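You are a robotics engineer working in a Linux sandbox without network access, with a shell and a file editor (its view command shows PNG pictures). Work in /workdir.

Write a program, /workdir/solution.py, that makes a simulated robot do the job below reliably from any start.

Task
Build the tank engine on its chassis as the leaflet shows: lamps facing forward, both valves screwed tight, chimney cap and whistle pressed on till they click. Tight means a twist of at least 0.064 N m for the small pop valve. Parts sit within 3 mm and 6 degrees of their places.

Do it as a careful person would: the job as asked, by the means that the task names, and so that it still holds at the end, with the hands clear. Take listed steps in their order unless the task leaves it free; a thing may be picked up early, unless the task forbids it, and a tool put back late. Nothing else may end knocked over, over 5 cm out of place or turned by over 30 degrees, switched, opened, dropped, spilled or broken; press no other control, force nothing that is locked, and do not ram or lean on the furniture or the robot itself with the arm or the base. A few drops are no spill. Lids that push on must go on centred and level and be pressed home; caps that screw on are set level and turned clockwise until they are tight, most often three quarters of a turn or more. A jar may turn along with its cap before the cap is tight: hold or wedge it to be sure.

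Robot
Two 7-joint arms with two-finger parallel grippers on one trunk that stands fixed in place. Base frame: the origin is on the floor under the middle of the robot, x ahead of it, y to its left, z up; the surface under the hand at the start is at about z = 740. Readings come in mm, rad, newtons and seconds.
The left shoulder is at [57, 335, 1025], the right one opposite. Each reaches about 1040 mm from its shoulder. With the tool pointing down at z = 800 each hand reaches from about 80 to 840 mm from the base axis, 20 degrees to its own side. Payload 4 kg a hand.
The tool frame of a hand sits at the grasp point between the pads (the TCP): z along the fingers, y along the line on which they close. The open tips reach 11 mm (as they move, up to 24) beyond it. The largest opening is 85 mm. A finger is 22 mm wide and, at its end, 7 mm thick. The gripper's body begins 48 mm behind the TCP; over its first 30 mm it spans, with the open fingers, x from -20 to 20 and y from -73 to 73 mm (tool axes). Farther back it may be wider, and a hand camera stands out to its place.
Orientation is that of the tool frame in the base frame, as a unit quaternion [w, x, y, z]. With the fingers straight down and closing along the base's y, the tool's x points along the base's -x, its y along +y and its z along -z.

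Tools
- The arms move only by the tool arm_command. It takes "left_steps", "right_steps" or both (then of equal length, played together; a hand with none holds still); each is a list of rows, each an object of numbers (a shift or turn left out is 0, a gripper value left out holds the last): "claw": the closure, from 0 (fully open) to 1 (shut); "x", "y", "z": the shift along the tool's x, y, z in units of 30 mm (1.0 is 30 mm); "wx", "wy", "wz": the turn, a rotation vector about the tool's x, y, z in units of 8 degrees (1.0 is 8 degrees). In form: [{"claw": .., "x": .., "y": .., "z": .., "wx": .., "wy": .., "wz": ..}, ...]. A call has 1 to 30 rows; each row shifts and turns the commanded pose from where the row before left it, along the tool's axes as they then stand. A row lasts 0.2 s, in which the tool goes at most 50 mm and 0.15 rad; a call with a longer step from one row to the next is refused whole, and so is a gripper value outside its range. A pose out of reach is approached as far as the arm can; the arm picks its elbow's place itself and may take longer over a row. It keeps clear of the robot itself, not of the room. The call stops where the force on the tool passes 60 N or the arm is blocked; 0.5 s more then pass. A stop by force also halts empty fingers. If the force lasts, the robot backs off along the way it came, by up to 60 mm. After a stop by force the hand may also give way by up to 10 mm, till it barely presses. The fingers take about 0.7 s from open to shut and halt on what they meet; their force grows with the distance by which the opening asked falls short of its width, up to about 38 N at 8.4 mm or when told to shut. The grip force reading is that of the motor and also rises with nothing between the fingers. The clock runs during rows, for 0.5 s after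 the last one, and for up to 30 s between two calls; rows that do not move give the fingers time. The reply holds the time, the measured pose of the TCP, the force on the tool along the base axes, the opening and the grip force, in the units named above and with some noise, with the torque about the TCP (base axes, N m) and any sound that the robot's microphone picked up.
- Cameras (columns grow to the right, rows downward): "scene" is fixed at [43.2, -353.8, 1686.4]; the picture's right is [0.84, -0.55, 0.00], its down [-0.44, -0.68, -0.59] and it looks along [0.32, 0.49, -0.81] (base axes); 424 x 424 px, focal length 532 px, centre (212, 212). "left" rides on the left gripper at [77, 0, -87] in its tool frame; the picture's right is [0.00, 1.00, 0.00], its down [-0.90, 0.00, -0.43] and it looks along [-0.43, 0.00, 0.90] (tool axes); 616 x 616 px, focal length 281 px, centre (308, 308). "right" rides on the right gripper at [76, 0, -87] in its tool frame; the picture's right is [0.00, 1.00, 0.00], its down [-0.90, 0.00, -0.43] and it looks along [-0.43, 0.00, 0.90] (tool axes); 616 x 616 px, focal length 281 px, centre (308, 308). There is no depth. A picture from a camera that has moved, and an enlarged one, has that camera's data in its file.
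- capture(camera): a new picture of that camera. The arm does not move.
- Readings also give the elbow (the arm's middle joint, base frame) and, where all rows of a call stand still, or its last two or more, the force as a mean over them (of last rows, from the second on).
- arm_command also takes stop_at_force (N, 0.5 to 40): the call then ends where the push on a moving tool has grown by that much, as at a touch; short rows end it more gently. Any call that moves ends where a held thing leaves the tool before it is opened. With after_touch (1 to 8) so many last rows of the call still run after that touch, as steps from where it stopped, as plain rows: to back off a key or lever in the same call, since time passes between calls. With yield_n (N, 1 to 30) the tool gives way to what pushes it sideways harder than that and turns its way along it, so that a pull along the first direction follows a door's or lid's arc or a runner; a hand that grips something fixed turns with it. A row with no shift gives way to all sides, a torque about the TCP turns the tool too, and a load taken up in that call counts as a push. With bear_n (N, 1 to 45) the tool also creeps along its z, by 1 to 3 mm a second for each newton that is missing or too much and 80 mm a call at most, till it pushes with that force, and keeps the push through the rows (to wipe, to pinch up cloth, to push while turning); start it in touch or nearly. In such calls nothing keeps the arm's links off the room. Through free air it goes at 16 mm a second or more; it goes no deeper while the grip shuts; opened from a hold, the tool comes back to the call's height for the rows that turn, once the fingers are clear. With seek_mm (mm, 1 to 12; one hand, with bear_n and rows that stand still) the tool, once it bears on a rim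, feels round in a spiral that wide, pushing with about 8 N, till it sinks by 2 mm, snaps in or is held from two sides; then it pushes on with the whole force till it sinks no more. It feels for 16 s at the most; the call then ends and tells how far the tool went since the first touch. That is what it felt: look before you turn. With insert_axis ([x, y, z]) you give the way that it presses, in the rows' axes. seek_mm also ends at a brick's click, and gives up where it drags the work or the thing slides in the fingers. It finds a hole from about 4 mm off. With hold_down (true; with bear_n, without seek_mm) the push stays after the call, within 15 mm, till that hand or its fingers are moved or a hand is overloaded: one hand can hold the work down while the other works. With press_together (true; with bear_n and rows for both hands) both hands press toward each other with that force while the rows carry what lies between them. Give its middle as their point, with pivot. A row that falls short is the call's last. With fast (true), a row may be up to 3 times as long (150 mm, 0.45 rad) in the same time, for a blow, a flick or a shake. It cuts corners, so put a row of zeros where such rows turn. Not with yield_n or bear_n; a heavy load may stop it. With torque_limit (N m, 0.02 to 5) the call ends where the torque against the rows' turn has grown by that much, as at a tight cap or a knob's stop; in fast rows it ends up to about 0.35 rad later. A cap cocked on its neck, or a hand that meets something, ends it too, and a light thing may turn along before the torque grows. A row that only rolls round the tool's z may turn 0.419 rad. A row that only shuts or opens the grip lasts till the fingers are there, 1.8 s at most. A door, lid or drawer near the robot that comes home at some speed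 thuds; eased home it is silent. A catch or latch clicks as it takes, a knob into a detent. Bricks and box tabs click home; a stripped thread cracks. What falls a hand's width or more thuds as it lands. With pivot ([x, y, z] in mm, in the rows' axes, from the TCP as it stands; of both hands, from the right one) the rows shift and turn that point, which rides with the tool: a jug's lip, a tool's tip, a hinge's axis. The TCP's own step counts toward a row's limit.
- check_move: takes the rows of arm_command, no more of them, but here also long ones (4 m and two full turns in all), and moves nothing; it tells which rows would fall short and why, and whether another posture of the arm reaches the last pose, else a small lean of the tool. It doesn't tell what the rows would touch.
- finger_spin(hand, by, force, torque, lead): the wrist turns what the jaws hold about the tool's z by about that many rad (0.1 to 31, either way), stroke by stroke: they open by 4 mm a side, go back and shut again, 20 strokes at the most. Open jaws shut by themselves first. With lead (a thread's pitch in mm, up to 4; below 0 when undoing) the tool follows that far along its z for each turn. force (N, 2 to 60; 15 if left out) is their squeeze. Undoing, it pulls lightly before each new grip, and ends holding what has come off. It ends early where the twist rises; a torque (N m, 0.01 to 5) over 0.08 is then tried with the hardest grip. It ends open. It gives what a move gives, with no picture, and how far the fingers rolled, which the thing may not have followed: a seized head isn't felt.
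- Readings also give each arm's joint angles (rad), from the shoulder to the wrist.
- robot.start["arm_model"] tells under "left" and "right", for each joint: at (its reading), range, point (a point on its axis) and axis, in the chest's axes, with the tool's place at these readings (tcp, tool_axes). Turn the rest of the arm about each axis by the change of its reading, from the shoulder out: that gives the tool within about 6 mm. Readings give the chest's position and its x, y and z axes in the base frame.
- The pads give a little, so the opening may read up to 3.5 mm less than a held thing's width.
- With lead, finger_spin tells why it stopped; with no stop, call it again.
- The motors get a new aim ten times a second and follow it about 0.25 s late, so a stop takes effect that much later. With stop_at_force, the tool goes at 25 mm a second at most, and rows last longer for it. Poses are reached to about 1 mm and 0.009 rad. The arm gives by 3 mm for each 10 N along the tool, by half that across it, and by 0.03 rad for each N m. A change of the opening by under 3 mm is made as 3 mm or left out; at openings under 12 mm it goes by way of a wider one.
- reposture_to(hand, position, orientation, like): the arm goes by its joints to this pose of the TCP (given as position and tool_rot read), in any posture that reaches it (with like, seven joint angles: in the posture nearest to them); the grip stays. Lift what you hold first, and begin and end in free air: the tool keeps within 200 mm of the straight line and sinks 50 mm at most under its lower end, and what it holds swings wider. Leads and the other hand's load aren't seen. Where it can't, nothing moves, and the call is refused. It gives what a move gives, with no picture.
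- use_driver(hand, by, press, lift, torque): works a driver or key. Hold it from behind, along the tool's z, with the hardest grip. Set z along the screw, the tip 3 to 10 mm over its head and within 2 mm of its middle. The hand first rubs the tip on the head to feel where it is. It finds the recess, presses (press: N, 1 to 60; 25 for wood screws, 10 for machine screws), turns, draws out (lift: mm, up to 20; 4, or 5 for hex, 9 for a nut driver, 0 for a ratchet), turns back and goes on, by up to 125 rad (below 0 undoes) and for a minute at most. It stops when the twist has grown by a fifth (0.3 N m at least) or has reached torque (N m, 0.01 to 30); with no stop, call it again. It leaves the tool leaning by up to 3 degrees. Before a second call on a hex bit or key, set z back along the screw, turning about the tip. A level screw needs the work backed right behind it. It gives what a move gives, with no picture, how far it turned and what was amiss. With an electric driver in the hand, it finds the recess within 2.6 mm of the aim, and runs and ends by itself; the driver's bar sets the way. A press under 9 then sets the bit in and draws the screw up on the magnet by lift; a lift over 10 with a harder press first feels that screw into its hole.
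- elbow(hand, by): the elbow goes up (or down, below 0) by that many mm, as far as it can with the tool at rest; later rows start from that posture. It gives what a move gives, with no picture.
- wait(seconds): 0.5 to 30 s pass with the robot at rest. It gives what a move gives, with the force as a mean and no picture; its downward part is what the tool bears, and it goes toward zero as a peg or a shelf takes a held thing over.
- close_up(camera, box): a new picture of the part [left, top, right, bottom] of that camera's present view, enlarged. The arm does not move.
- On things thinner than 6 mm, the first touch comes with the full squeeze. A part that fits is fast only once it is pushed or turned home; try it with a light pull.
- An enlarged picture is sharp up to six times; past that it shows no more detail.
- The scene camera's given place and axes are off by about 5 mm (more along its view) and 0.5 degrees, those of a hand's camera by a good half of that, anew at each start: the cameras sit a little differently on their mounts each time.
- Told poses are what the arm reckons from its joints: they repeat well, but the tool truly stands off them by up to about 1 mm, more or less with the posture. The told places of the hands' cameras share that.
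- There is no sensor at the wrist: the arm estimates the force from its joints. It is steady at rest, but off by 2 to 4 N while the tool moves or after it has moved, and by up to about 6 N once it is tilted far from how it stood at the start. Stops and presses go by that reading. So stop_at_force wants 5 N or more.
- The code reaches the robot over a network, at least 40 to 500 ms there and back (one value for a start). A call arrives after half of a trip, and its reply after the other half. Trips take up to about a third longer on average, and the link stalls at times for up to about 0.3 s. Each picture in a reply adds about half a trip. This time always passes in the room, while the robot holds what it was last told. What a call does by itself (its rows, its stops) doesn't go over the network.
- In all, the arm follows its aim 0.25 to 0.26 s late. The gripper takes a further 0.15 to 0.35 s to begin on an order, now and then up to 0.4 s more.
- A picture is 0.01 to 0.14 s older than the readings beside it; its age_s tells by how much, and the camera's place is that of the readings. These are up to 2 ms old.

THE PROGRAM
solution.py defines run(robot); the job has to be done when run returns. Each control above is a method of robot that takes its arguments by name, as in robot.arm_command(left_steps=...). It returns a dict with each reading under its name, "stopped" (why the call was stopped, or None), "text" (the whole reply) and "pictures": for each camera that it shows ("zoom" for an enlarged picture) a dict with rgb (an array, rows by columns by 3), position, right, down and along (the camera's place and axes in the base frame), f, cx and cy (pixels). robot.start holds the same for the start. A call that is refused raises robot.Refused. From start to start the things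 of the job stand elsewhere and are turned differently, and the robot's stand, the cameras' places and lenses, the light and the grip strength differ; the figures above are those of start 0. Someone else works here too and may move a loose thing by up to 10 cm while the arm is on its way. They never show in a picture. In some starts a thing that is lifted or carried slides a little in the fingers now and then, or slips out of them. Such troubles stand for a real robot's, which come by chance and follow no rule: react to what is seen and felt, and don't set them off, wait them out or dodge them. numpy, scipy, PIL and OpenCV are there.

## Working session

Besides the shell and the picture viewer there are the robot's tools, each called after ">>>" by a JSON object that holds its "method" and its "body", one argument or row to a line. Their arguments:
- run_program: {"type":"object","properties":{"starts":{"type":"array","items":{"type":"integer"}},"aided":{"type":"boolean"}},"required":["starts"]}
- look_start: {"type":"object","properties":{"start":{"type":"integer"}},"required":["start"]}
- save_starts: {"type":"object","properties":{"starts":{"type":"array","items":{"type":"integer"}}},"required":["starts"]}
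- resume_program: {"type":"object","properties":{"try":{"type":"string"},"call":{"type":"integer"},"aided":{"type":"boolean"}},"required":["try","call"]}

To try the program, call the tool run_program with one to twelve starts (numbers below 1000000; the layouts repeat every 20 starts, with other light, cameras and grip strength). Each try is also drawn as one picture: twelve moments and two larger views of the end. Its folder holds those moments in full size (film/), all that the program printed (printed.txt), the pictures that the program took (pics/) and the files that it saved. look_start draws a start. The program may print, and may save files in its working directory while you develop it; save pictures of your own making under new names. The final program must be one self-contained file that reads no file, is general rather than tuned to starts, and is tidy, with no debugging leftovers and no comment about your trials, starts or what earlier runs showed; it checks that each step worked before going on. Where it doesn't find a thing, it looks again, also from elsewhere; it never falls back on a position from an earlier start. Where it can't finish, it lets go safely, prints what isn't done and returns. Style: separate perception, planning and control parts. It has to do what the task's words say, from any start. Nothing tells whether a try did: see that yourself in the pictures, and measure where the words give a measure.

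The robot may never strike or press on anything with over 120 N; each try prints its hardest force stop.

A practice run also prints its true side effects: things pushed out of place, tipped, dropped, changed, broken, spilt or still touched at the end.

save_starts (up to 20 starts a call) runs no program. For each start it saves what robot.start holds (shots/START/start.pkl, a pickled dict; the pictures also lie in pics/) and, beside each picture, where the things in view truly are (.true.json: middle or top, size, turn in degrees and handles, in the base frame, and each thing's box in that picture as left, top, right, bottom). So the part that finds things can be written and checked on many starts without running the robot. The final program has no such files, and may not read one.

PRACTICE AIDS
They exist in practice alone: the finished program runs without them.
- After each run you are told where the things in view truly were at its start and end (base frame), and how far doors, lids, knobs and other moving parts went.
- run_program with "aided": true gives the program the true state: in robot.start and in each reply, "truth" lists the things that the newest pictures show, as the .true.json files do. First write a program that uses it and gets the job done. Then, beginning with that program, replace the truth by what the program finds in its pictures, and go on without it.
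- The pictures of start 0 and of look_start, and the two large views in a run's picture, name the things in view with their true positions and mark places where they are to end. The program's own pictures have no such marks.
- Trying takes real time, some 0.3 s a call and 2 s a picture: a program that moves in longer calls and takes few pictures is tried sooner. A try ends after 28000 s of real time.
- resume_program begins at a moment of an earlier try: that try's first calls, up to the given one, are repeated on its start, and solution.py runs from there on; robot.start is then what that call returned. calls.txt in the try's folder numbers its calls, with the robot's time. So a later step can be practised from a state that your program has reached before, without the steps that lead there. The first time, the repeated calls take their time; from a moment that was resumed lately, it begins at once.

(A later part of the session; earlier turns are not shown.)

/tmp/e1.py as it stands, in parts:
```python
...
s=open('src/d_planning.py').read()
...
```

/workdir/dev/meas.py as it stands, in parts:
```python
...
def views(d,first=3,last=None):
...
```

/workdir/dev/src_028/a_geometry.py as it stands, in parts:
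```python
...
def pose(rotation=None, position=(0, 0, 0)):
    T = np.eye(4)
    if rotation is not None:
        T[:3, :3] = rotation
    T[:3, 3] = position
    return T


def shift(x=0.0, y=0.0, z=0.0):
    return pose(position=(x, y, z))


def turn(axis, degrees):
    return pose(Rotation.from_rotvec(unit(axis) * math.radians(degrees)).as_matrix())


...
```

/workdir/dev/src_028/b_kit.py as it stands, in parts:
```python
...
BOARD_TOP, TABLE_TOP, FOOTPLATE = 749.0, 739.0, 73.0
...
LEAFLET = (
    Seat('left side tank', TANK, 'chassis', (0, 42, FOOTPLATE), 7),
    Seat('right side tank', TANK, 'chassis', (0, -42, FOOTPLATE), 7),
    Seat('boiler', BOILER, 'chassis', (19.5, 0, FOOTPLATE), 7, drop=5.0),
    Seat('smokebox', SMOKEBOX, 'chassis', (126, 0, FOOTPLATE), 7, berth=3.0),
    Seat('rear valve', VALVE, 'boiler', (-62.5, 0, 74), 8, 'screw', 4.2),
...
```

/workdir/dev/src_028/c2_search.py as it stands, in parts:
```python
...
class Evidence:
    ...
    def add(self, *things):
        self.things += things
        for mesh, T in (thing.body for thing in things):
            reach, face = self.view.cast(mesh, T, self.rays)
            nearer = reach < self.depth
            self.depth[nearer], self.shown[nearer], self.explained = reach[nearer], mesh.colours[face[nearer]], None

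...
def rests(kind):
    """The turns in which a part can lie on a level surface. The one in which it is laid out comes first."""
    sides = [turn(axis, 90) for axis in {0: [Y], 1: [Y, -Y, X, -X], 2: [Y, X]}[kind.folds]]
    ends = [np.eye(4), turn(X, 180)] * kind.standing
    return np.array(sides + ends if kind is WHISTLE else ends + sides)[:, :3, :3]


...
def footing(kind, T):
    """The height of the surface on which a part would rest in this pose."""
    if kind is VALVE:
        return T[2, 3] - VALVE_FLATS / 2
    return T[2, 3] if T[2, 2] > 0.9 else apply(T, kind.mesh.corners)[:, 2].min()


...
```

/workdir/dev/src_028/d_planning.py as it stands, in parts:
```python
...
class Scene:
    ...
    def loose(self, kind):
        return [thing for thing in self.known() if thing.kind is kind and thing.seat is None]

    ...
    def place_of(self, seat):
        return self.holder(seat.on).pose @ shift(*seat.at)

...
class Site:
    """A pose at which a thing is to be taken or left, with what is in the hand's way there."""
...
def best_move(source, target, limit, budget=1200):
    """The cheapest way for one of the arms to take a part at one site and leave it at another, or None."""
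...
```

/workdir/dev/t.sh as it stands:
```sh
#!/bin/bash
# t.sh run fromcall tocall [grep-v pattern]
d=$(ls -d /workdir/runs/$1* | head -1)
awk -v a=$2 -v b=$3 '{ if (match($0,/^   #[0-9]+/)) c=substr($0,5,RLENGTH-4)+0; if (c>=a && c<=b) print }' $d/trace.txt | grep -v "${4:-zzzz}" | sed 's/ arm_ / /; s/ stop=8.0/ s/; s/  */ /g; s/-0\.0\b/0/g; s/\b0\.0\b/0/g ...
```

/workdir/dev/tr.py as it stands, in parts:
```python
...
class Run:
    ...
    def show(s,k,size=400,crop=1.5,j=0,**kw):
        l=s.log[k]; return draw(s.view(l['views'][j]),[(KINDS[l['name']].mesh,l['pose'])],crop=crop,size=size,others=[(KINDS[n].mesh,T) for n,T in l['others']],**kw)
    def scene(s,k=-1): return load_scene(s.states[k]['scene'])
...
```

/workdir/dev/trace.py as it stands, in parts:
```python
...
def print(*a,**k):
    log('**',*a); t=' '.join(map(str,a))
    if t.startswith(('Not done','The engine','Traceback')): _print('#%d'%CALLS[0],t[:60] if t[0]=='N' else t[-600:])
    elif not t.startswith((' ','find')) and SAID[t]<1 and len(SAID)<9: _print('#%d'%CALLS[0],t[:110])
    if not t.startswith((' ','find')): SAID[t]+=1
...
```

View /workdir/view/a.png

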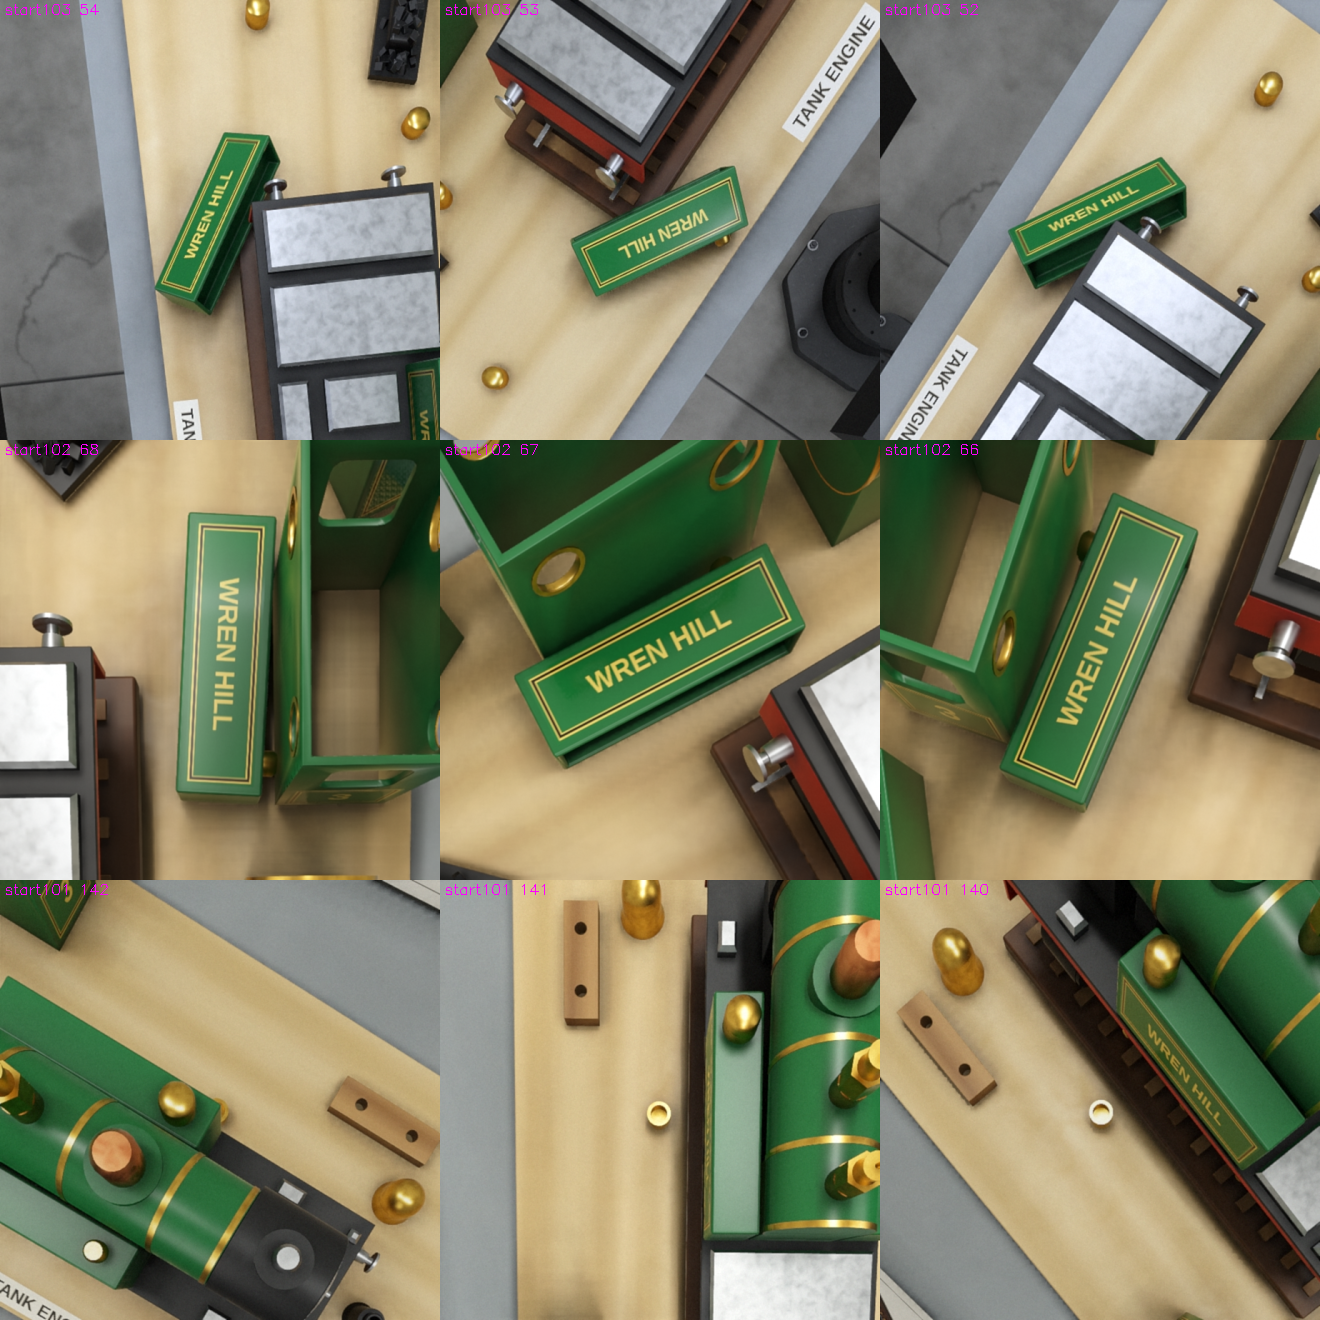

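```bash
cd /workdir && dev/t.sh 029_start100 780 835 'pres\|fine' | cut -c1-170 | head -90; python - <<'EOF'
exec(open('/workdir/dev/tr.py').read())
r=Run('029_start100')
print([(i,v['by']) for i,v in r.views.items()][-135:-95])
EOF
```

```text
 #782 l n17 t1507 [351.1 655.5 1078.5] F [2 -1 4] q[-0.6 0.3 0.3 1.4 -0.1 1.5 -0.4] g 32.3 0.1 
 #786 r n15 t1512 [549.9 -59.6 828.9] F [1 -0 1] q[0.4 1.0 -0.5 1.2 0.6 1.3 0.6] g 32.0 0.1 
 read sandbox [550.3 -77.5 749.0] yaw 1 tilt 0 s0.75 g0.71 m1.11 
 fit[249] confirm sandbox [148] at [550.3 -77.5 749.0] d [0 0 0] [0.1 0 0.2] sup 0.67 n350 
 #788 r n1 t1515 [549.0 -62.4 829.0] F [1 -0 1] q g 32.0 0.1 
 #789 r n8 s t1517 [548.9 -62.3 797.0] F [2 -2 2] q g 32.0 0.1 
 #790 r n2 s t1518 [548.5 -62.7 790.2] F [2 -2 2] q g 32.0 0 
 #791 r n2 s t1519 [549.4 -62.1 783.2] F [1 -1 2] q g 32.0 0 
 fit[250] confirm sandbox [149] at [550.4 -77.4 749.3] d [0 0.3 0.1] [0.1 0 0] sup 0.59 n328 
 #793 r n1 t1522 [549.4 -62.2 783.5] F [1 -1 2] q g 24.0 35.1 
 #795 r n19 t1526 [317.0 125.0 968.6] F [1 1 0] q[0.7 0.7 -1.0 1.5 0.8 1.3 1.4] g 24.0 34.8 
 #796 r n16 s t1530 [317.9 124.9 892.7] F [1 -2 -0] q g 24.0 35.1 
 fit[251] fitted sandbox [150] at [332.9 124.0 858.0] d [-1.7 -0.5 -0.9] [-0.1 4.4 -0.2] sup 0.52 n316 
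 fit[252] fitted sandbox [150] at [333.1 124.0 857.9] d [-1.5 -0.5 -0.9] [0 2.3 -0.1] sup 0.54 n315 
 fit[253] fitted sandbox [150] at [333.7 124.0 857.7] d [-5.1 -0.4 -4.5] [0.4 14.3 -0.2] sup 0.58 n329 
 fit[254] fitted sandbox [150] at [331.0 123.9 858.3] d [1.5 -0.7 1.6] [-0.4 -3.4 -0.1] sup 0.55 n288 
 fit[255] fitted sandbox [150] at [333.5 124.0 857.7] d [-1.0 -0.5 4.8] [-0.3 1.2 -0.1] sup 0.53 n323 
 fit[256] fitted sandbox [150] at [333.4 124.0 858.3] d [-5.4 -0.4 2.1] [0.3 13.3 -0.1] sup 0.58 n329 
 fit[257] fitted sandbox [150] at [327.1 124.0 855.1] d [-2.4 -0.6 4.5] [-0.1 8.0 -0.2] sup 0.44 n285 
 fit[258] seen_place chassis [150] at [382.1 237.5 749.0] d [0.6 -0.9 0] [0 0 0] sup 0.82 n147 
 #798 r n3 t1533 [316.9 124.0 892.7] F [2 -1 -0] q g 24.0 35.0 
 fit[259] fitted sandbox [151] at [334.2 123.3 858.9] d [-1.9 -0.2 -1.2] [0.1 5.2 -0.1] sup 0.58 n343 
 fit[260] seen_place chassis [151] at [382.0 237.6 749.0] d [0.5 -0.7 0] [0 0 0] sup 0.80 n150 
 #800 r n1 t1534 [316.8 124.1 892.5] F [2 -1 -0] q g 24.0 34.5 
 #801 r n4 s t1536 [317.2 124.2 879.1] F [2 -0 -0] q g 24.0 34.5 
 #802 r n2 s t1537 [316.2 123.3 871.2] F [2 0 1] q g 24.0 35.0 
 #803 r n2 s t1538 [315.8 124.4 865.5] F [2 0 -0] q g 24.0 34.5 
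 #804 r n8 s t1540 [316.7 124.3 862.4] F [1 0 2] q g 24.0 34.5 row 6: TOUCH 
 #805 r n6 stop=14.0 t1542 [316.6 124.3 862.4] F [1 -0 2] q g 24.0 34.5 row 6: TOUCH 
** PUT right sandbox [0.5 0.3 6.9]
 #806 r n2 t1543 [316.4 124.0 875.1] F [1 1 -1] q g 24.0 35.0 
 #807 r n1 t1544 [315.3 124.0 875.2] F [1 1 -1] q g 24.0 34.8 
 #808 r n2 s t1545 [314.9 123.6 870.6] F [2 1 -0] q g 24.0 34.8 
 #809 r n2 s t1546 [314.9 123.4 865.1] F [1 0 0] q g 24.0 35.4 
 #810 r n8 s t1548 [315.0 125.0 862.3] F [1 1 1] q g 24.0 35.2 row 6: TOUCH 
 #811 r n6 stop=14.0 t1550 [314.5 125.4 862.0] F [1 0 1] q g 24.0 34.3 row 6: TOUCH 
** PUT right sandbox [-1.6 1.4 6.5]
 #812 r n2 t1551 [315.2 124.4 875.0] F [1 0 -1] q g 24.0 34.7 
 #813 r n1 t1552 [317.5 123.1 875.3] F [1 0 -0] q g 24.0 35.0 
 #814 r n2 s t1554 [317.9 122.9 870.9] F [1 0 1] q g 24.0 34.8 
 #815 r n2 s t1555 [317.3 123.8 865.4] F [1 0 1] q g 24.0 35.1 
 #816 r n8 s t1557 [317.2 124.1 862.3] F [1 -0 2] q g 24.0 35.2 row 6: TOUCH 
 #817 r n6 stop=14.0 t1559 [317.2 124.6 862.2] F [1 0 2] q g 24.0 35.1 row 6: TOUCH 
** PUT right sandbox [1.1 0.6 6.7]
 #818 r n2 t1560 [317.6 123.9 875.0] F [0 0 0] q g 24.0 35.0 
 #819 r n3 t1561 [316.6 123.3 892.7] F [2 -0 -0] q g 24.0 35.2 
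 fit[261] fitted sandbox [152] at [333.6 122.7 858.7] d [-2.4 -0.3 -1.5] [0.1 6.6 -0.2] sup 0.51 n337 
 fit[262] fitted sandbox [152] at [333.5 122.7 858.8] d [-2.5 -0.3 -1.5] [0.1 5.7 -0.1] sup 0.59 n315 
 fit[263] fitted sandbox [152] at [335.1 122.7 858.4] d [-5.0 -0.2 -5.6] [0.3 14.5 0] sup 0.59 n343 
 fit[264] fitted sandbox [152] at [332.5 122.7 858.6] d [1.2 -0.5 0.9] [-0.3 -3.5 0] sup 0.57 n298 
 fit[265] fitted sandbox [152] at [334.8 122.7 858.3] d [-1.3 -0.3 4.0] [-0.1 1.6 0] sup 0.57 n339 
 fit[266] fitted sandbox [152] at [334.6 122.7 858.8] d [-5.4 -0.2 0.8] [0.4 14.0 0] sup 0.58 n331 
 fit[267] fitted sandbox [152] at [328.9 122.9 851.2] d [-2.3 -0.2 -0.5] [0.1 3.3 -0.1] sup 0.38 n323 
 fit[268] seen_place chassis [152] at [381.7 237.6 749.0] d [0.2 -0.7 0] [0 0 0] sup 0.82 n151 
 #821 r n1 t1563 [316.3 123.4 892.3] F [1 -0 -0] q g 24.0 35.2 
 #822 r n4 s t1565 [315.9 123.3 878.5] F [0 0 1] q g 24.0 35.0 
 #823 r n2 s t1566 [315.7 123.8 872.0] F [0 1 0] q g 24.0 34.9 
 #824 r n2 s t1567 [315.5 123.9 864.9] F [-0 0 1] q g 24.0 35.1 
 #825 r n8 s t1569 [315.2 125.3 862.0] F [-0 0 2] q g 24.0 34.8 row 6: TOUCH 
 #826 r n6 stop=14.0 t1571 [315.7 124.8 862.0] F [0 0 2] q g 24.0 35.0 row 6: TOUCH 
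** PUT right sandbox [0.1 0.8 6.6]
 #827 r n2 t1572 [315.1 124.3 875.2] F [1 -0 0] q g 24.0 35.0 
 #828 r n1 t1573 [314.2 123.6 874.8] F [2 0 1] q g 24.0 34.9 
 #829 r n2 s t1574 [314.7 123.9 871.1] F [2 0 1] q g 24.0 34.7 
 #830 r n2 s t1575 [313.5 124.1 865.4] F [2 1 1] q g 24.0 34.9 
 #831 r n8 s t1577 [314.2 124.5 861.8] F [1 1 1] q g 24.0 35.3 row 6: TOUCH 
 #832 r n6 stop=14.0 t1579 [314.3 124.3 861.8] F [2 1 1] q g 24.0 34.8 row 6: TOUCH 
** PUT right sandbox [-1.3 0.3 6.4]
 #833 r n2 t1581 [314.8 123.5 875.2] F [2 -0 0] q g 24.0 34.9 
 #834 r n1 t1582 [317.1 123.3 875.2] F [1 0 0] q g 24.0 35.2 
 #835 r n2 s t1583 [317.5 123.7 871.0] F [2 0 -0] q g 24.0 35.2 
[(80, 'take'), (81, 'take'), (82, 'line_up'), (83, 'verify'), (84, 'take'), (85, 'take'), (86, 'line_up'), (87, 'verify'), (88, 'take'), (89, 'take'), (90, 'line_up'), (91, 'verify'), (92, 'take'), (93, 'take'), (94, 'line_up'), (95, 'verify'), (96, 'sight'), (97, 'verify'), (98, 'take'), (99, 'take'), (100, 'line_up'), (101, 'verify'), (102, 'take'), (103, 'take'), (104, 'line_up'), (105, 'verify'), (106, 'take'), (107, 'take'), (108, 'line_up'), (109, 'verify'), (110, 'take'), (111, 'take'), (112, 'view'), (113, 'view'), (114, 'view'), (115, 'take'), (116, 'take'), (117, 'line_up'), (118, 'verify'), (119, 'take')]
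```

```bash
cd /workdir && grep -n -E "sandbox" runs/029_start100/trace.txt | grep -E "read|find" | head -20; python - <<'EOF'
exec(open('/workdir/dev/tr.py').read())
r=Run('029_start100')
k=[i for i,l in enumerate(r.log) if l['name']=='sandbox' and l['by']=='confirm']
ims=[r.show(i,440,2.2) for i in (249,250,251,259)]+[r.show(k[-2],440,2.2),r.show(k[-1],440,2.2)]
cv2.imwrite('view/a.png',np.vstack([np.hstack(ims[:3]),np.hstack(ims[3:])])[...,::-1])
EOF
```

```text
48:  read sandbox [427.1 -2.0 749.5] yaw 169 tilt 0 s0.64 g0.79 m1.04 
49:  read sandbox [451.2 -75.3 749.3] yaw 3 tilt 0 s0.61 g0.80 m1.01 
840:  read sandbox [450.5 -74.0 748.9] yaw 2 tilt 0 s0.82 g0.91 m1.28 
869:  read sandbox [539.9 -74.4 755.0] yaw -173 tilt 44 s0.30 g0.74 m0.67 
870:  read sandbox [548.0 -74.0 752.2] yaw 3 tilt 15 s0.41 g0.74 m0.78 FLIP from m0.63
877:  read sandbox [550.4 -76.6 748.9] yaw 1 tilt 0 s0.66 g0.69 m1.01 
884:  read sandbox [427.1 -0.7 748.9] yaw 170 tilt 0 s0.83 g0.92 m1.29 
912:  read sandbox [550.3 -77.5 749.0] yaw 1 tilt 0 s0.75 g0.71 m1.11 
1062:  read sandbox [550.4 -80.3 749.0] yaw 3 tilt 0 s0.74 g0.72 m1.10 
1199:  read sandbox [550.1 -82.3 749.0] yaw 5 tilt 0 s0.76 g0.72 m1.12 
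1357:  read sandbox [550.3 -82.1 749.0] yaw 6 tilt 0 s0.75 g0.71 m1.11 
1504:  read sandbox [548.6 -71.5 758.1] yaw 7 tilt 90 s0.62 g0.80 m1.02 FLIP from m0.93
1511:  read sandbox [548.6 -71.4 758.0] yaw 7 tilt 90 s0.74 g0.74 m1.10 
1638:  read sandbox [549.1 -72.3 758.0] yaw 4 tilt 90 s0.75 g0.76 m1.13 
1777:  read sandbox [550.2 -73.3 758.0] yaw 1 tilt 90 s0.73 g0.77 m1.11 
```

View /workdir/view/a.png

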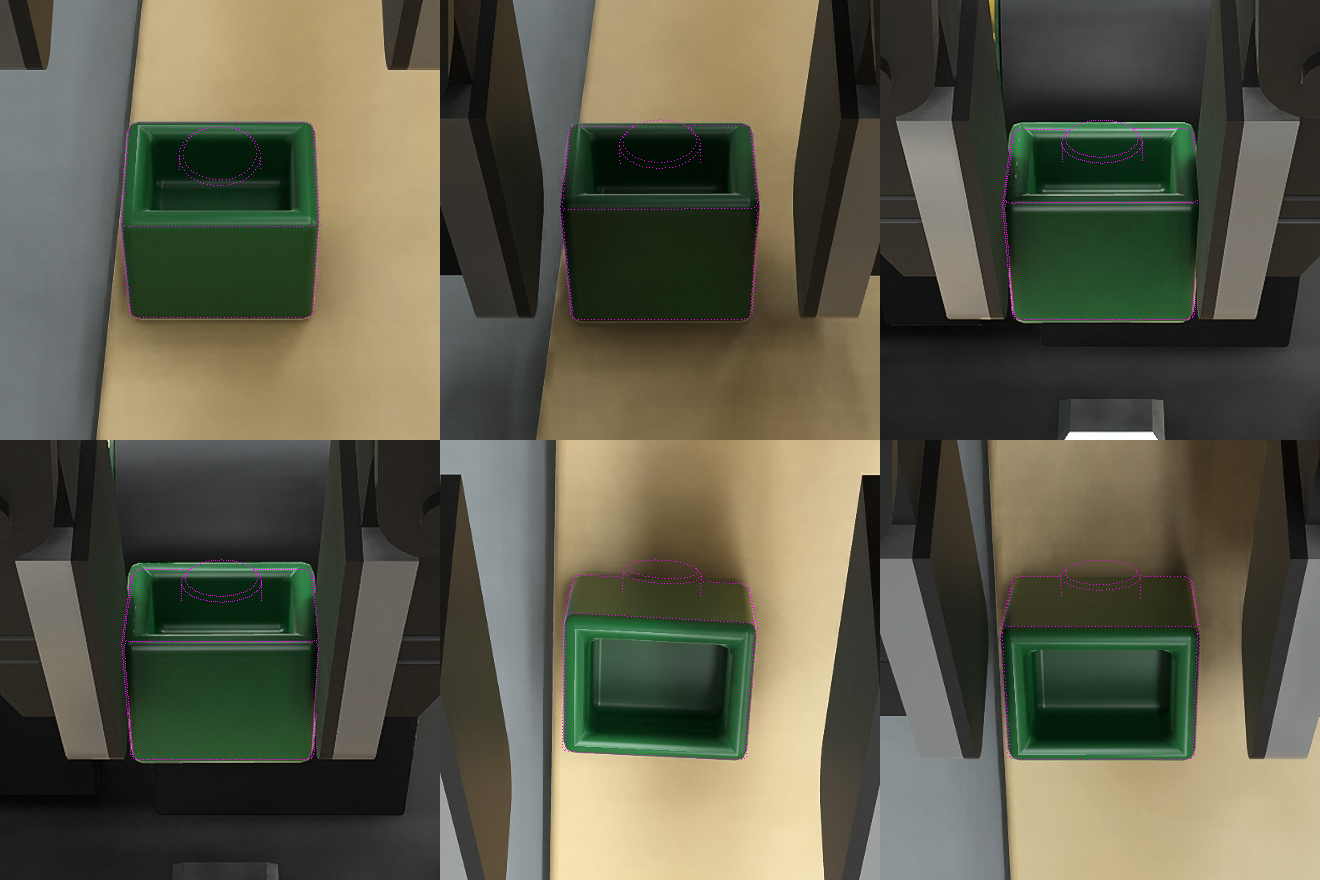

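```bash
cd /workdir && for s in 101 100; do echo "=== $s"; grep -E '^\*\*|^  plan|^  read' runs/029_start$s/trace.txt | sed -n '/plan/,$p' | grep -v -E 'PUT|SPIN|LAGS|PRESS|slipped' | sed -E 's/take\[.*leave\[[^]]*\]//; s/tip \[[^]]*\]//; s/ +/ /g' | cut -c1-120 | head -$([ $s = 101 ] && echo 48 || echo 75); done
```

```text
=== 101
 plan side tank left cost 4 w 26.0 to [506 200 846] 4.4s
 read side tank [477.8 499.5 748.9] yaw -90 tilt 0 s0.81 g0.96 m1.29 
 plan side tank left cost 7 w 26.0 to [422 199 845] 0.1s
 read side tank [417.7 499.6 748.9] yaw -90 tilt 0 s0.80 g0.96 m1.28 
** DROP side tank [419 443 861]
 read side tank [418.1 450.4 748.8] yaw -88 tilt 0 s0.65 g0.82 m1.06 
 plan side tank left cost 8 w 26.0 to [422 199 845] 0.1s
 read side tank [418.5 450.3 748.8] yaw -88 tilt 0 s0.84 g0.90 m1.30 
 plan boiler left cost 5 w 54.0 to [464 180 873] 0.9s
 read boiler [604.8 205.3 748.7] yaw -90 tilt 0 s0.67 g0.53 m0.94 
 plan smokebox right cost 4 w 58.0 to [465 69 865] 1.7s
 read smokebox [579.1 -58.1 748.6] yaw 100 tilt 0 s0.74 g0.69 m1.08 
** DROP smokebox [465 69 945]
 read sandbox [529.5 213.3 761.1] yaw 174 tilt 90 s0.91 g0.27 m1.05 FLIP from m0.98
** find[3] views [43, 45] of 2 NOT ['smokebox'] leads [] 12s
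 read roof [492.1 -164.3 748.5] yaw 163 tilt 0 s0.58 g0.83 m1.00 
 read smokebox [412.7 -221.0 772.9] yaw -57 tilt 90 s0.61 g0.62 m0.92 
 read sandbox [406.4 -103.7 749.2] yaw 56 tilt 2 s0.52 g0.75 m0.90 
 plan smokebox left cost 28 w 58.0 to [465 69 865] 0.2s
 read smokebox [412.2 -221.7 772.8] yaw -57 tilt 90 s0.66 g0.60 m0.97 
 read smokebox [412.3 -221.9 772.9] yaw -57 tilt 90 s0.62 g0.59 m0.91 
 plan valve right cost 49 w 16.2 to [464 242 917] 2.6s
 read valve [384.0 -59.2 756.0] yaw 102 tilt 90 s0.89 g0.96 m1.37 
** DROP valve [413 62 899]
 read valve [389.2 8.2 755.5] yaw -150 tilt 90 s0.37 g0.59 m0.66 
 read valve [389.1 8.2 755.6] yaw -150 tilt 90 s0.36 g0.58 m0.65 
 read valve [388.6 8.9 759.4] yaw -146 tilt 98 s0.32 g0.62 m0.63 
 read valve [364.1 -5.3 756.2] yaw 30 tilt 90 s0.27 g0.63 m0.59 
 read valve [364.2 -5.5 756.3] yaw 30 tilt 90 s0.27 g0.64 m0.59 
 read valve [365.1 -3.6 764.5] yaw -33 tilt 121 s0.24 g0.69 m0.58 
 read valve [363.8 -5.8 759.9] yaw 88 tilt 107 s0.27 g0.63 m0.58 FLIP from m0.56
 read valve [386.4 7.3 746.6] yaw 114 tilt 35 s0.24 g0.60 m0.54 
 read valve [389.1 8.3 755.6] yaw -150 tilt 90 s0.36 g0.58 m0.65 
 read valve [388.9 8.9 758.9] yaw -144 tilt 98 s0.34 g0.62 m0.64 
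 read valve [389.5 7.9 752.8] yaw -88 tilt 71 s0.27 g0.69 m0.61 
 read valve [364.2 -5.5 756.3] yaw 30 tilt 90 s0.27 g0.64 m0.59 
 read valve [364.2 -5.4 756.3] yaw 30 tilt 90 s0.27 g0.64 m0.59 
 read valve [384.6 6.8 772.0] yaw -140 tilt 144 s0.26 g0.62 m0.57 
 read valve [389.7 7.3 751.0] yaw -146 tilt 68 s0.27 g0.69 m0.61 FLIP from m0.57
 read valve [388.7 8.5 764.5] yaw 158 tilt 115 s0.27 g0.67 m0.61 FLIP from m0.56
** find[5] views [64, 66] of 1 NOT ['valve'] leads [('valve', '[375 0 756]', 0.65), ('valve', '[375 0 757]', 0.64), ('va
 read valve [389.9 8.8 756.6] yaw -150 tilt 90 s0.38 g0.79 m0.77 
 plan valve right cost 45 w 16.2 to [464 242 917] 0.4s
 read valve [389.3 8.9 756.0] yaw -150 tilt 90 s0.85 g0.98 m1.34 
 plan valve left cost 75 w 16.2 to [464 202 917] 2.6s
 read valve [522.9 -38.7 756.0] yaw -145 tilt 90 s0.89 g0.96 m1.37 
** front valve: the fingers did not close on the valve
 plan valve right cost 78 w 16.2 to [464 202 917] 3.0s
=== 100
 plan side tank left cost 9 w 26.0 to [424 236 845] 4.6s
 read side tank [378.1 500.2 749.1] yaw -90 tilt 0 s0.78 g0.93 m1.25 
 plan side tank left cost 17 w 26.0 to [340 239 846] 0.1s
 read side tank [318.0 499.9 749.1] yaw -90 tilt 0 s0.83 g0.93 m1.30 
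 plan boiler left cost 19 w 54.0 to [381 218 873] 2.0s
 read boiler [504.6 205.9 748.6] yaw -90 tilt 0 s0.72 g0.51 m0.97 
 plan smokebox left cost 23 w 58.0 to [377 107 865] 2.8s
 read smokebox [268.8 65.7 748.7] yaw 84 tilt 0 s0.79 g0.92 m1.25 
 plan valve right cost 62 w 16.2 to [384 280 917] 3.1s
 read valve [504.2 -62.4 756.0] yaw 158 tilt 90 s0.88 g0.98 m1.37 
** DROP valve [464 30 866]
 read valve [485.4 -4.7 757.5] yaw 114 tilt 89 s0.65 g0.86 m1.08 
 plan valve right cost 21 w 33.0 to [362 -90 756] 8.7s
 read valve [485.6 -4.3 756.1] yaw 126 tilt 90 s0.73 g0.81 m1.13 
 plan valve right cost 52 w 16.2 to [384 280 917] 2.7s
 read valve [363.5 -106.3 756.0] yaw 90 tilt 90 s0.90 g0.95 m1.38 
 plan valve left cost 67 w 33.0 to [362 -90 756] 13.7s
 read valve [486.7 10.7 756.0] yaw 84 tilt 90 s0.89 g0.88 m1.33 
 plan valve right cost 61 w 16.2 to [382 240 917] 1.4s
 read valve [351.0 -102.3 756.1] yaw 45 tilt 90 s0.90 g0.87 m1.34 
 plan filler lid left cost 33 w 18.0 to [422 192 868] 1.6s
 read filler lid [280.6 507.2 749.1] yaw 78 tilt 0 s0.72 g0.99 m1.21 
 plan filler lid right cost 48 w 18.0 to [338 195 868] 1.6s
 read filler lid [260.0 438.5 749.1] yaw -170 tilt 0 s0.91 g1.00 m1.41 
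 plan dome cover right cost 0 w 29.0 to [380 192 912] 0.3s
 read dome cover [539.8 -30.4 748.9] yaw 23 tilt 0 s0.90 g0.98 m1.39 
 plan chimney right cost 1 w 20.0 to [377 111 916] 0.5s
 read chimney [320.0 -11.7 749.0] yaw -62 tilt 0 s0.80 g0.88 m1.24 
 plan chimney cap right cost 5 w 25.0 to [377 111 934] 0.4s
 read chimney cap [579.1 -107.3 739.2] yaw -34 tilt 0 s0.88 g0.96 m1.36 
 plan bunker left cost 3 w 44.0 to [387 382 847] 1.5s
 read bunker [519.7 525.0 748.7] yaw -0 tilt 0 s0.65 g0.89 m1.10 
 plan coal left cost 5 w 20.0 to [387 382 875] 1.3s
 read coal [441.8 511.8 749.2] yaw -0 tilt 0 s0.93 g0.96 m1.41 
 plan cab left cost 16 w 56.0 to [385 330 866] 1.2s
 read cab [520.8 378.3 748.5] yaw -0 tilt 0 s0.85 g0.29 m0.99 
 plan roof left cost 21 w 24.0 to [386 330 917] 2.3s
 read roof [491.9 -201.5 747.1] yaw 47 tilt 10 s0.71 g0.85 m1.13 
** DROP roof [450 -21 888]
 read roof [466.6 -53.2 760.7] yaw 80 tilt 32 s0.61 g0.90 m1.06 FLIP from m0.84
 plan roof left cost 11 w 22.0 to [386 330 917] 0.1s
 read roof [467.0 -52.8 759.4] yaw 80 tilt 32 s0.72 g0.94 m1.19 
 plan whistle right cost 84 w 12.6 to [385 310 935] 3.2s
 read whistle [248.3 -24.1 755.5] yaw -79 tilt 90 s0.82 g0.87 m1.26 
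 plan lamp left cost 8 w 14.0 to [418 73 834] 1.7s
 read lamp [282.9 -9.5 749.0] yaw -73 tilt 0 s0.78 g0.75 m1.15 
** DROP lamp [419 74 911]
 read lamp [401.6 66.4 822.3] yaw -90 tilt 0 s0.66 g0.25 m0.79 
 plan lamp right cost 8 w 14.0 to [418 73 834] 0.7s
 read lamp [401.8 66.9 822.4] yaw -90 tilt 1 s0.85 g0.18 m0.94 
 read lamp [401.5 67.3 822.4] yaw -90 tilt 1 s0.85 g-0.05 m0.83 
 plan lamp right cost 22 w 14.0 to [334 76 834] 0.9s
 read lamp [276.6 148.4 749.0] yaw -118 tilt 0 s0.90 g0.74 m1.27 
 plan sandbox left cost 10 w 24.0 to [421 121 833] 5.2s
 read sandbox [450.5 -74.0 748.9] yaw 2 tilt 0 s0.82 g0.91 m1.28 
** DROP sandbox [426 83 905]
 read sandbox [539.9 -74.4 755.0] yaw -173 tilt 44 s0.30 g0.74 m0.67 
 read sandbox [548.0 -74.0 752.2] yaw 3 tilt 15 s0.41 g0.74 m0.78 FLIP from m0.63
 plan sandbox left cost 9 w 24.0 to [421 121 833] 4.2s
 read sandbox [550.4 -76.6 748.9] yaw 1 tilt 0 s0.66 g0.69 m1.01 
** left sandbox: the sandbox lies otherwise than it seemed
 plan sandbox left cost 10 w 24.0 to [421 121 833] 4.4s
 read sandbox [427.1 -0.7 748.9] yaw 170 tilt 0 s0.83 g0.92 m1.29 
 plan sandbox right cost 13 w 24.0 to [333 124 833] 2.1s
 read sandbox [550.3 -77.5 749.0] yaw 1 tilt 0 s0.75 g0.71 m1.11 
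** right sandbox: the right sandbox does not go into its place
 plan sandbox right cost 11 w 24.0 to [333 124 833] 1.9s
 read sandbox [550.4 -80.3 749.0] yaw 3 tilt 0 s0.74 g0.72 m1.10 
** right sandbox: the right sandbox does not go into its place
 plan sandbox right cost 11 w 24.0 to [333 124 833] 2.4s
 read sandbox [550.1 -82.3 749.0] yaw 5 tilt 0 s0.76 g0.72 m1.12 
** right sandbox: the right sandbox does not go into its place
 plan sandbox right cost 11 w 24.0 to [333 124 833] 2.1s
 read sandbox [550.3 -82.1 749.0] yaw 6 tilt 0 s0.75 g0.71 m1.11 
** right sandbox: the right sandbox does not go into its place
```

```bash
cd /workdir && cat > dev/restgraph.py <<'EOF'
exec(open('/workdir/dev/tr.py').read())
r=Run('028_start24')
def nm(R):
    u=R[2]; i=abs(u).argmax(); return ('+' if u[i]>0 else '-')+'xyz'[i]
def rest_pose(kind,R,spot,yaw):
    T=pose(R,-R@kind.mesh.middle); T[2,3]-=footing(kind,T); return shift(*spot,BOARD_TOP)@turn(Z,yaw)@T
done=set()
for k,st in enumerate(r.states):
    seat=[s for s in LEAFLET if s.name==st['name']][0]
    if seat.kind in done or (sys.argv[1:] and seat.kind.name not in sys.argv[1:]): continue
    done.add(seat.kind); sc=r.scene(k); th=sc.loose(seat.kind)[0]; kind=th.kind
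    sc.things=[t for t in sc.things if t.seat or t is sc.chassis or t is th]
    spot=(470,-100)
    for R in rests(kind):
        out=[]; t0=time.time()
        srcs=[Site(sc,th,rest_pose(kind,R,spot,y)) for y in range(0,360,90)]
        tg=Site(sc,th,shift(z=seat.drop)@sc.place_of(seat))
        c=[m.cost for m in (best_move(s,tg,260,300) for s in srcs) if m]; out.append('seat %s'%(('%d/%.0f'%(len(c),min(c))) if c else '-'))
        for R2 in rests(kind):
            if nm(R2)==nm(R): continue
            c=[m.cost for m in (best_move(srcs[1],Site(sc,th,rest_pose(kind,R2,spot,y)),260,200) for y in range(0,360,90)) if m]
            if c: out.append('%s %.0f'%(nm(R2),min(c)))
        print('%-12s up=%s:'%(kind.name,nm(R)),', '.join(out),'(%.0fs)'%(time.time()-t0),flush=True)
EOF
timeout 570 python dev/restgraph.py
```

```text
side tank    up=+z: seat 4/2, -x 35, +x 40 (6s)
side tank    up=-z: seat -, -x 36, +x 38 (1s)
side tank    up=-x: seat 4/32, +z 40, -z 36, +y 47, -y 57 (2s)
side tank    up=+x: seat 4/32, +z 35, -z 40, +y 49, -y 57 (2s)
side tank    up=+y: seat -, -x 51, +x 61 (2s)
side tank    up=-y: seat -, -x 51, +x 64 (5s)
boiler       up=+z: seat 4/5, -x 41, +x 37, +y 79, -y 105 (3s)
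boiler       up=-z: seat -, -x 82, +x 37 (3s)
boiler       up=-x: seat 3/44, +z 39, -z 82 (2s)
boiler       up=+x: seat 4/43, +z 33, -z 39 (3s)
boiler       up=+y: seat 1/81, +z 87 (3s)
boiler       up=-y: seat 4/75, +z 76 (2s)
smokebox     up=+z: seat 4/2, -x 35, +x 41, +y 45, -y 53 (5s)
smokebox     up=-z: seat -, -x 36, +x 43, +y 53, -y 45 (3s)
smokebox     up=-x: seat 2/62, +z 48, -z 36 (5s)
smokebox     up=+x: seat 4/31, +z 35, -z 45 (3s)
smokebox     up=+y: seat -, +z 52, -z 46 (3s)
smokebox     up=-y: seat -, +z 46, -z 52 (5s)
valve        up=-x: seat 4/43 (1s)
filler lid   up=+z: seat 4/11 (2s)
filler lid   up=-z: seat -, -x 68 (1s)
filler lid   up=-x: seat -, -z 75 (13s)
dome cover   up=+z: seat 4/0, -x 28 (2s)
dome cover   up=-z: seat -, -x 34 (2s)
dome cover   up=-x: seat 4/28, -z 38 (4s)
chimney      up=+z: seat 4/1, -x 27 (3s)
chimney      up=-z: seat -, -x 28 (2s)
chimney      up=-x: seat 4/25, -z 39 (4s)
chimney cap  up=+z: seat 4/2, -x 43 (1s)
chimney cap  up=-z: seat - (1s)
chimney cap  up=-x: seat 4/33 (1s)
bunker       up=+z: seat 4/2, +y 33 (3s)
bunker       up=-z: seat -, +y 33 (2s)
bunker       up=-x: seat -, +y 51 (6s)
bunker       up=+y: seat 4/33, +z 40, -z 33, -x 56 (2s)
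coal         up=+z: seat 4/2, -x 50, +y 32 (3s)
coal         up=-z: seat -, +y 42 (2s)
coal         up=-x: seat 4/43 (3s)
coal         up=+y: seat 4/38, +z 40, -z 42 (1s)
cab          up=+z: seat 4/15, +y 33 (3s)
cab          up=-z: seat -, +y 33 (1s)
cab          up=-x: seat - (0s)
cab          up=+y: seat 4/42, +z 39, -z 33 (1s)
roof         up=+z: seat 4/6, -x 40, +y 38, -y 44 (6s)
roof         up=-z: seat -, +y 44, -y 37 (3s)
roof         up=-x: seat 4/35, +z 113 (4s)
roof         up=+x: seat 3/35, +z 38 (3s)
roof         up=+y: seat 1/42, +z 47, -z 37 (2s)
roof         up=-y: seat 4/38, +z 38, -z 47 (2s)
whistle      up=-x: seat 4/52, -z 63 (2s)
whistle      up=+z: seat 4/4, -x 57 (1s)
whistle      up=-z: seat -, -x 55 (1s)
lamp         up=+z: seat 4/9, -x 39, +y 57, -y 79 (4s)
lamp         up=-z: seat -, -x 39, +y 63, -y 54 (2s)
lamp         up=-x: seat -, -z 39 (6s)
lamp         up=+x: seat 4/34, +z 40 (2s)
lamp         up=+y: seat 1/87, +z 76, -z 54 (1s)
lamp         up=-y: seat -, +z 57, -z 61 (3s)
sandbox      up=+z: seat 4/12, -x 39, +y 34 (6s)
sandbox      up=-z: seat -, -x 39, +y 33 (1s)
sandbox      up=-x: seat -, -z 39 (6s)
sandbox      up=+y: seat 1/37, +z 42, -z 33 (3s)
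```

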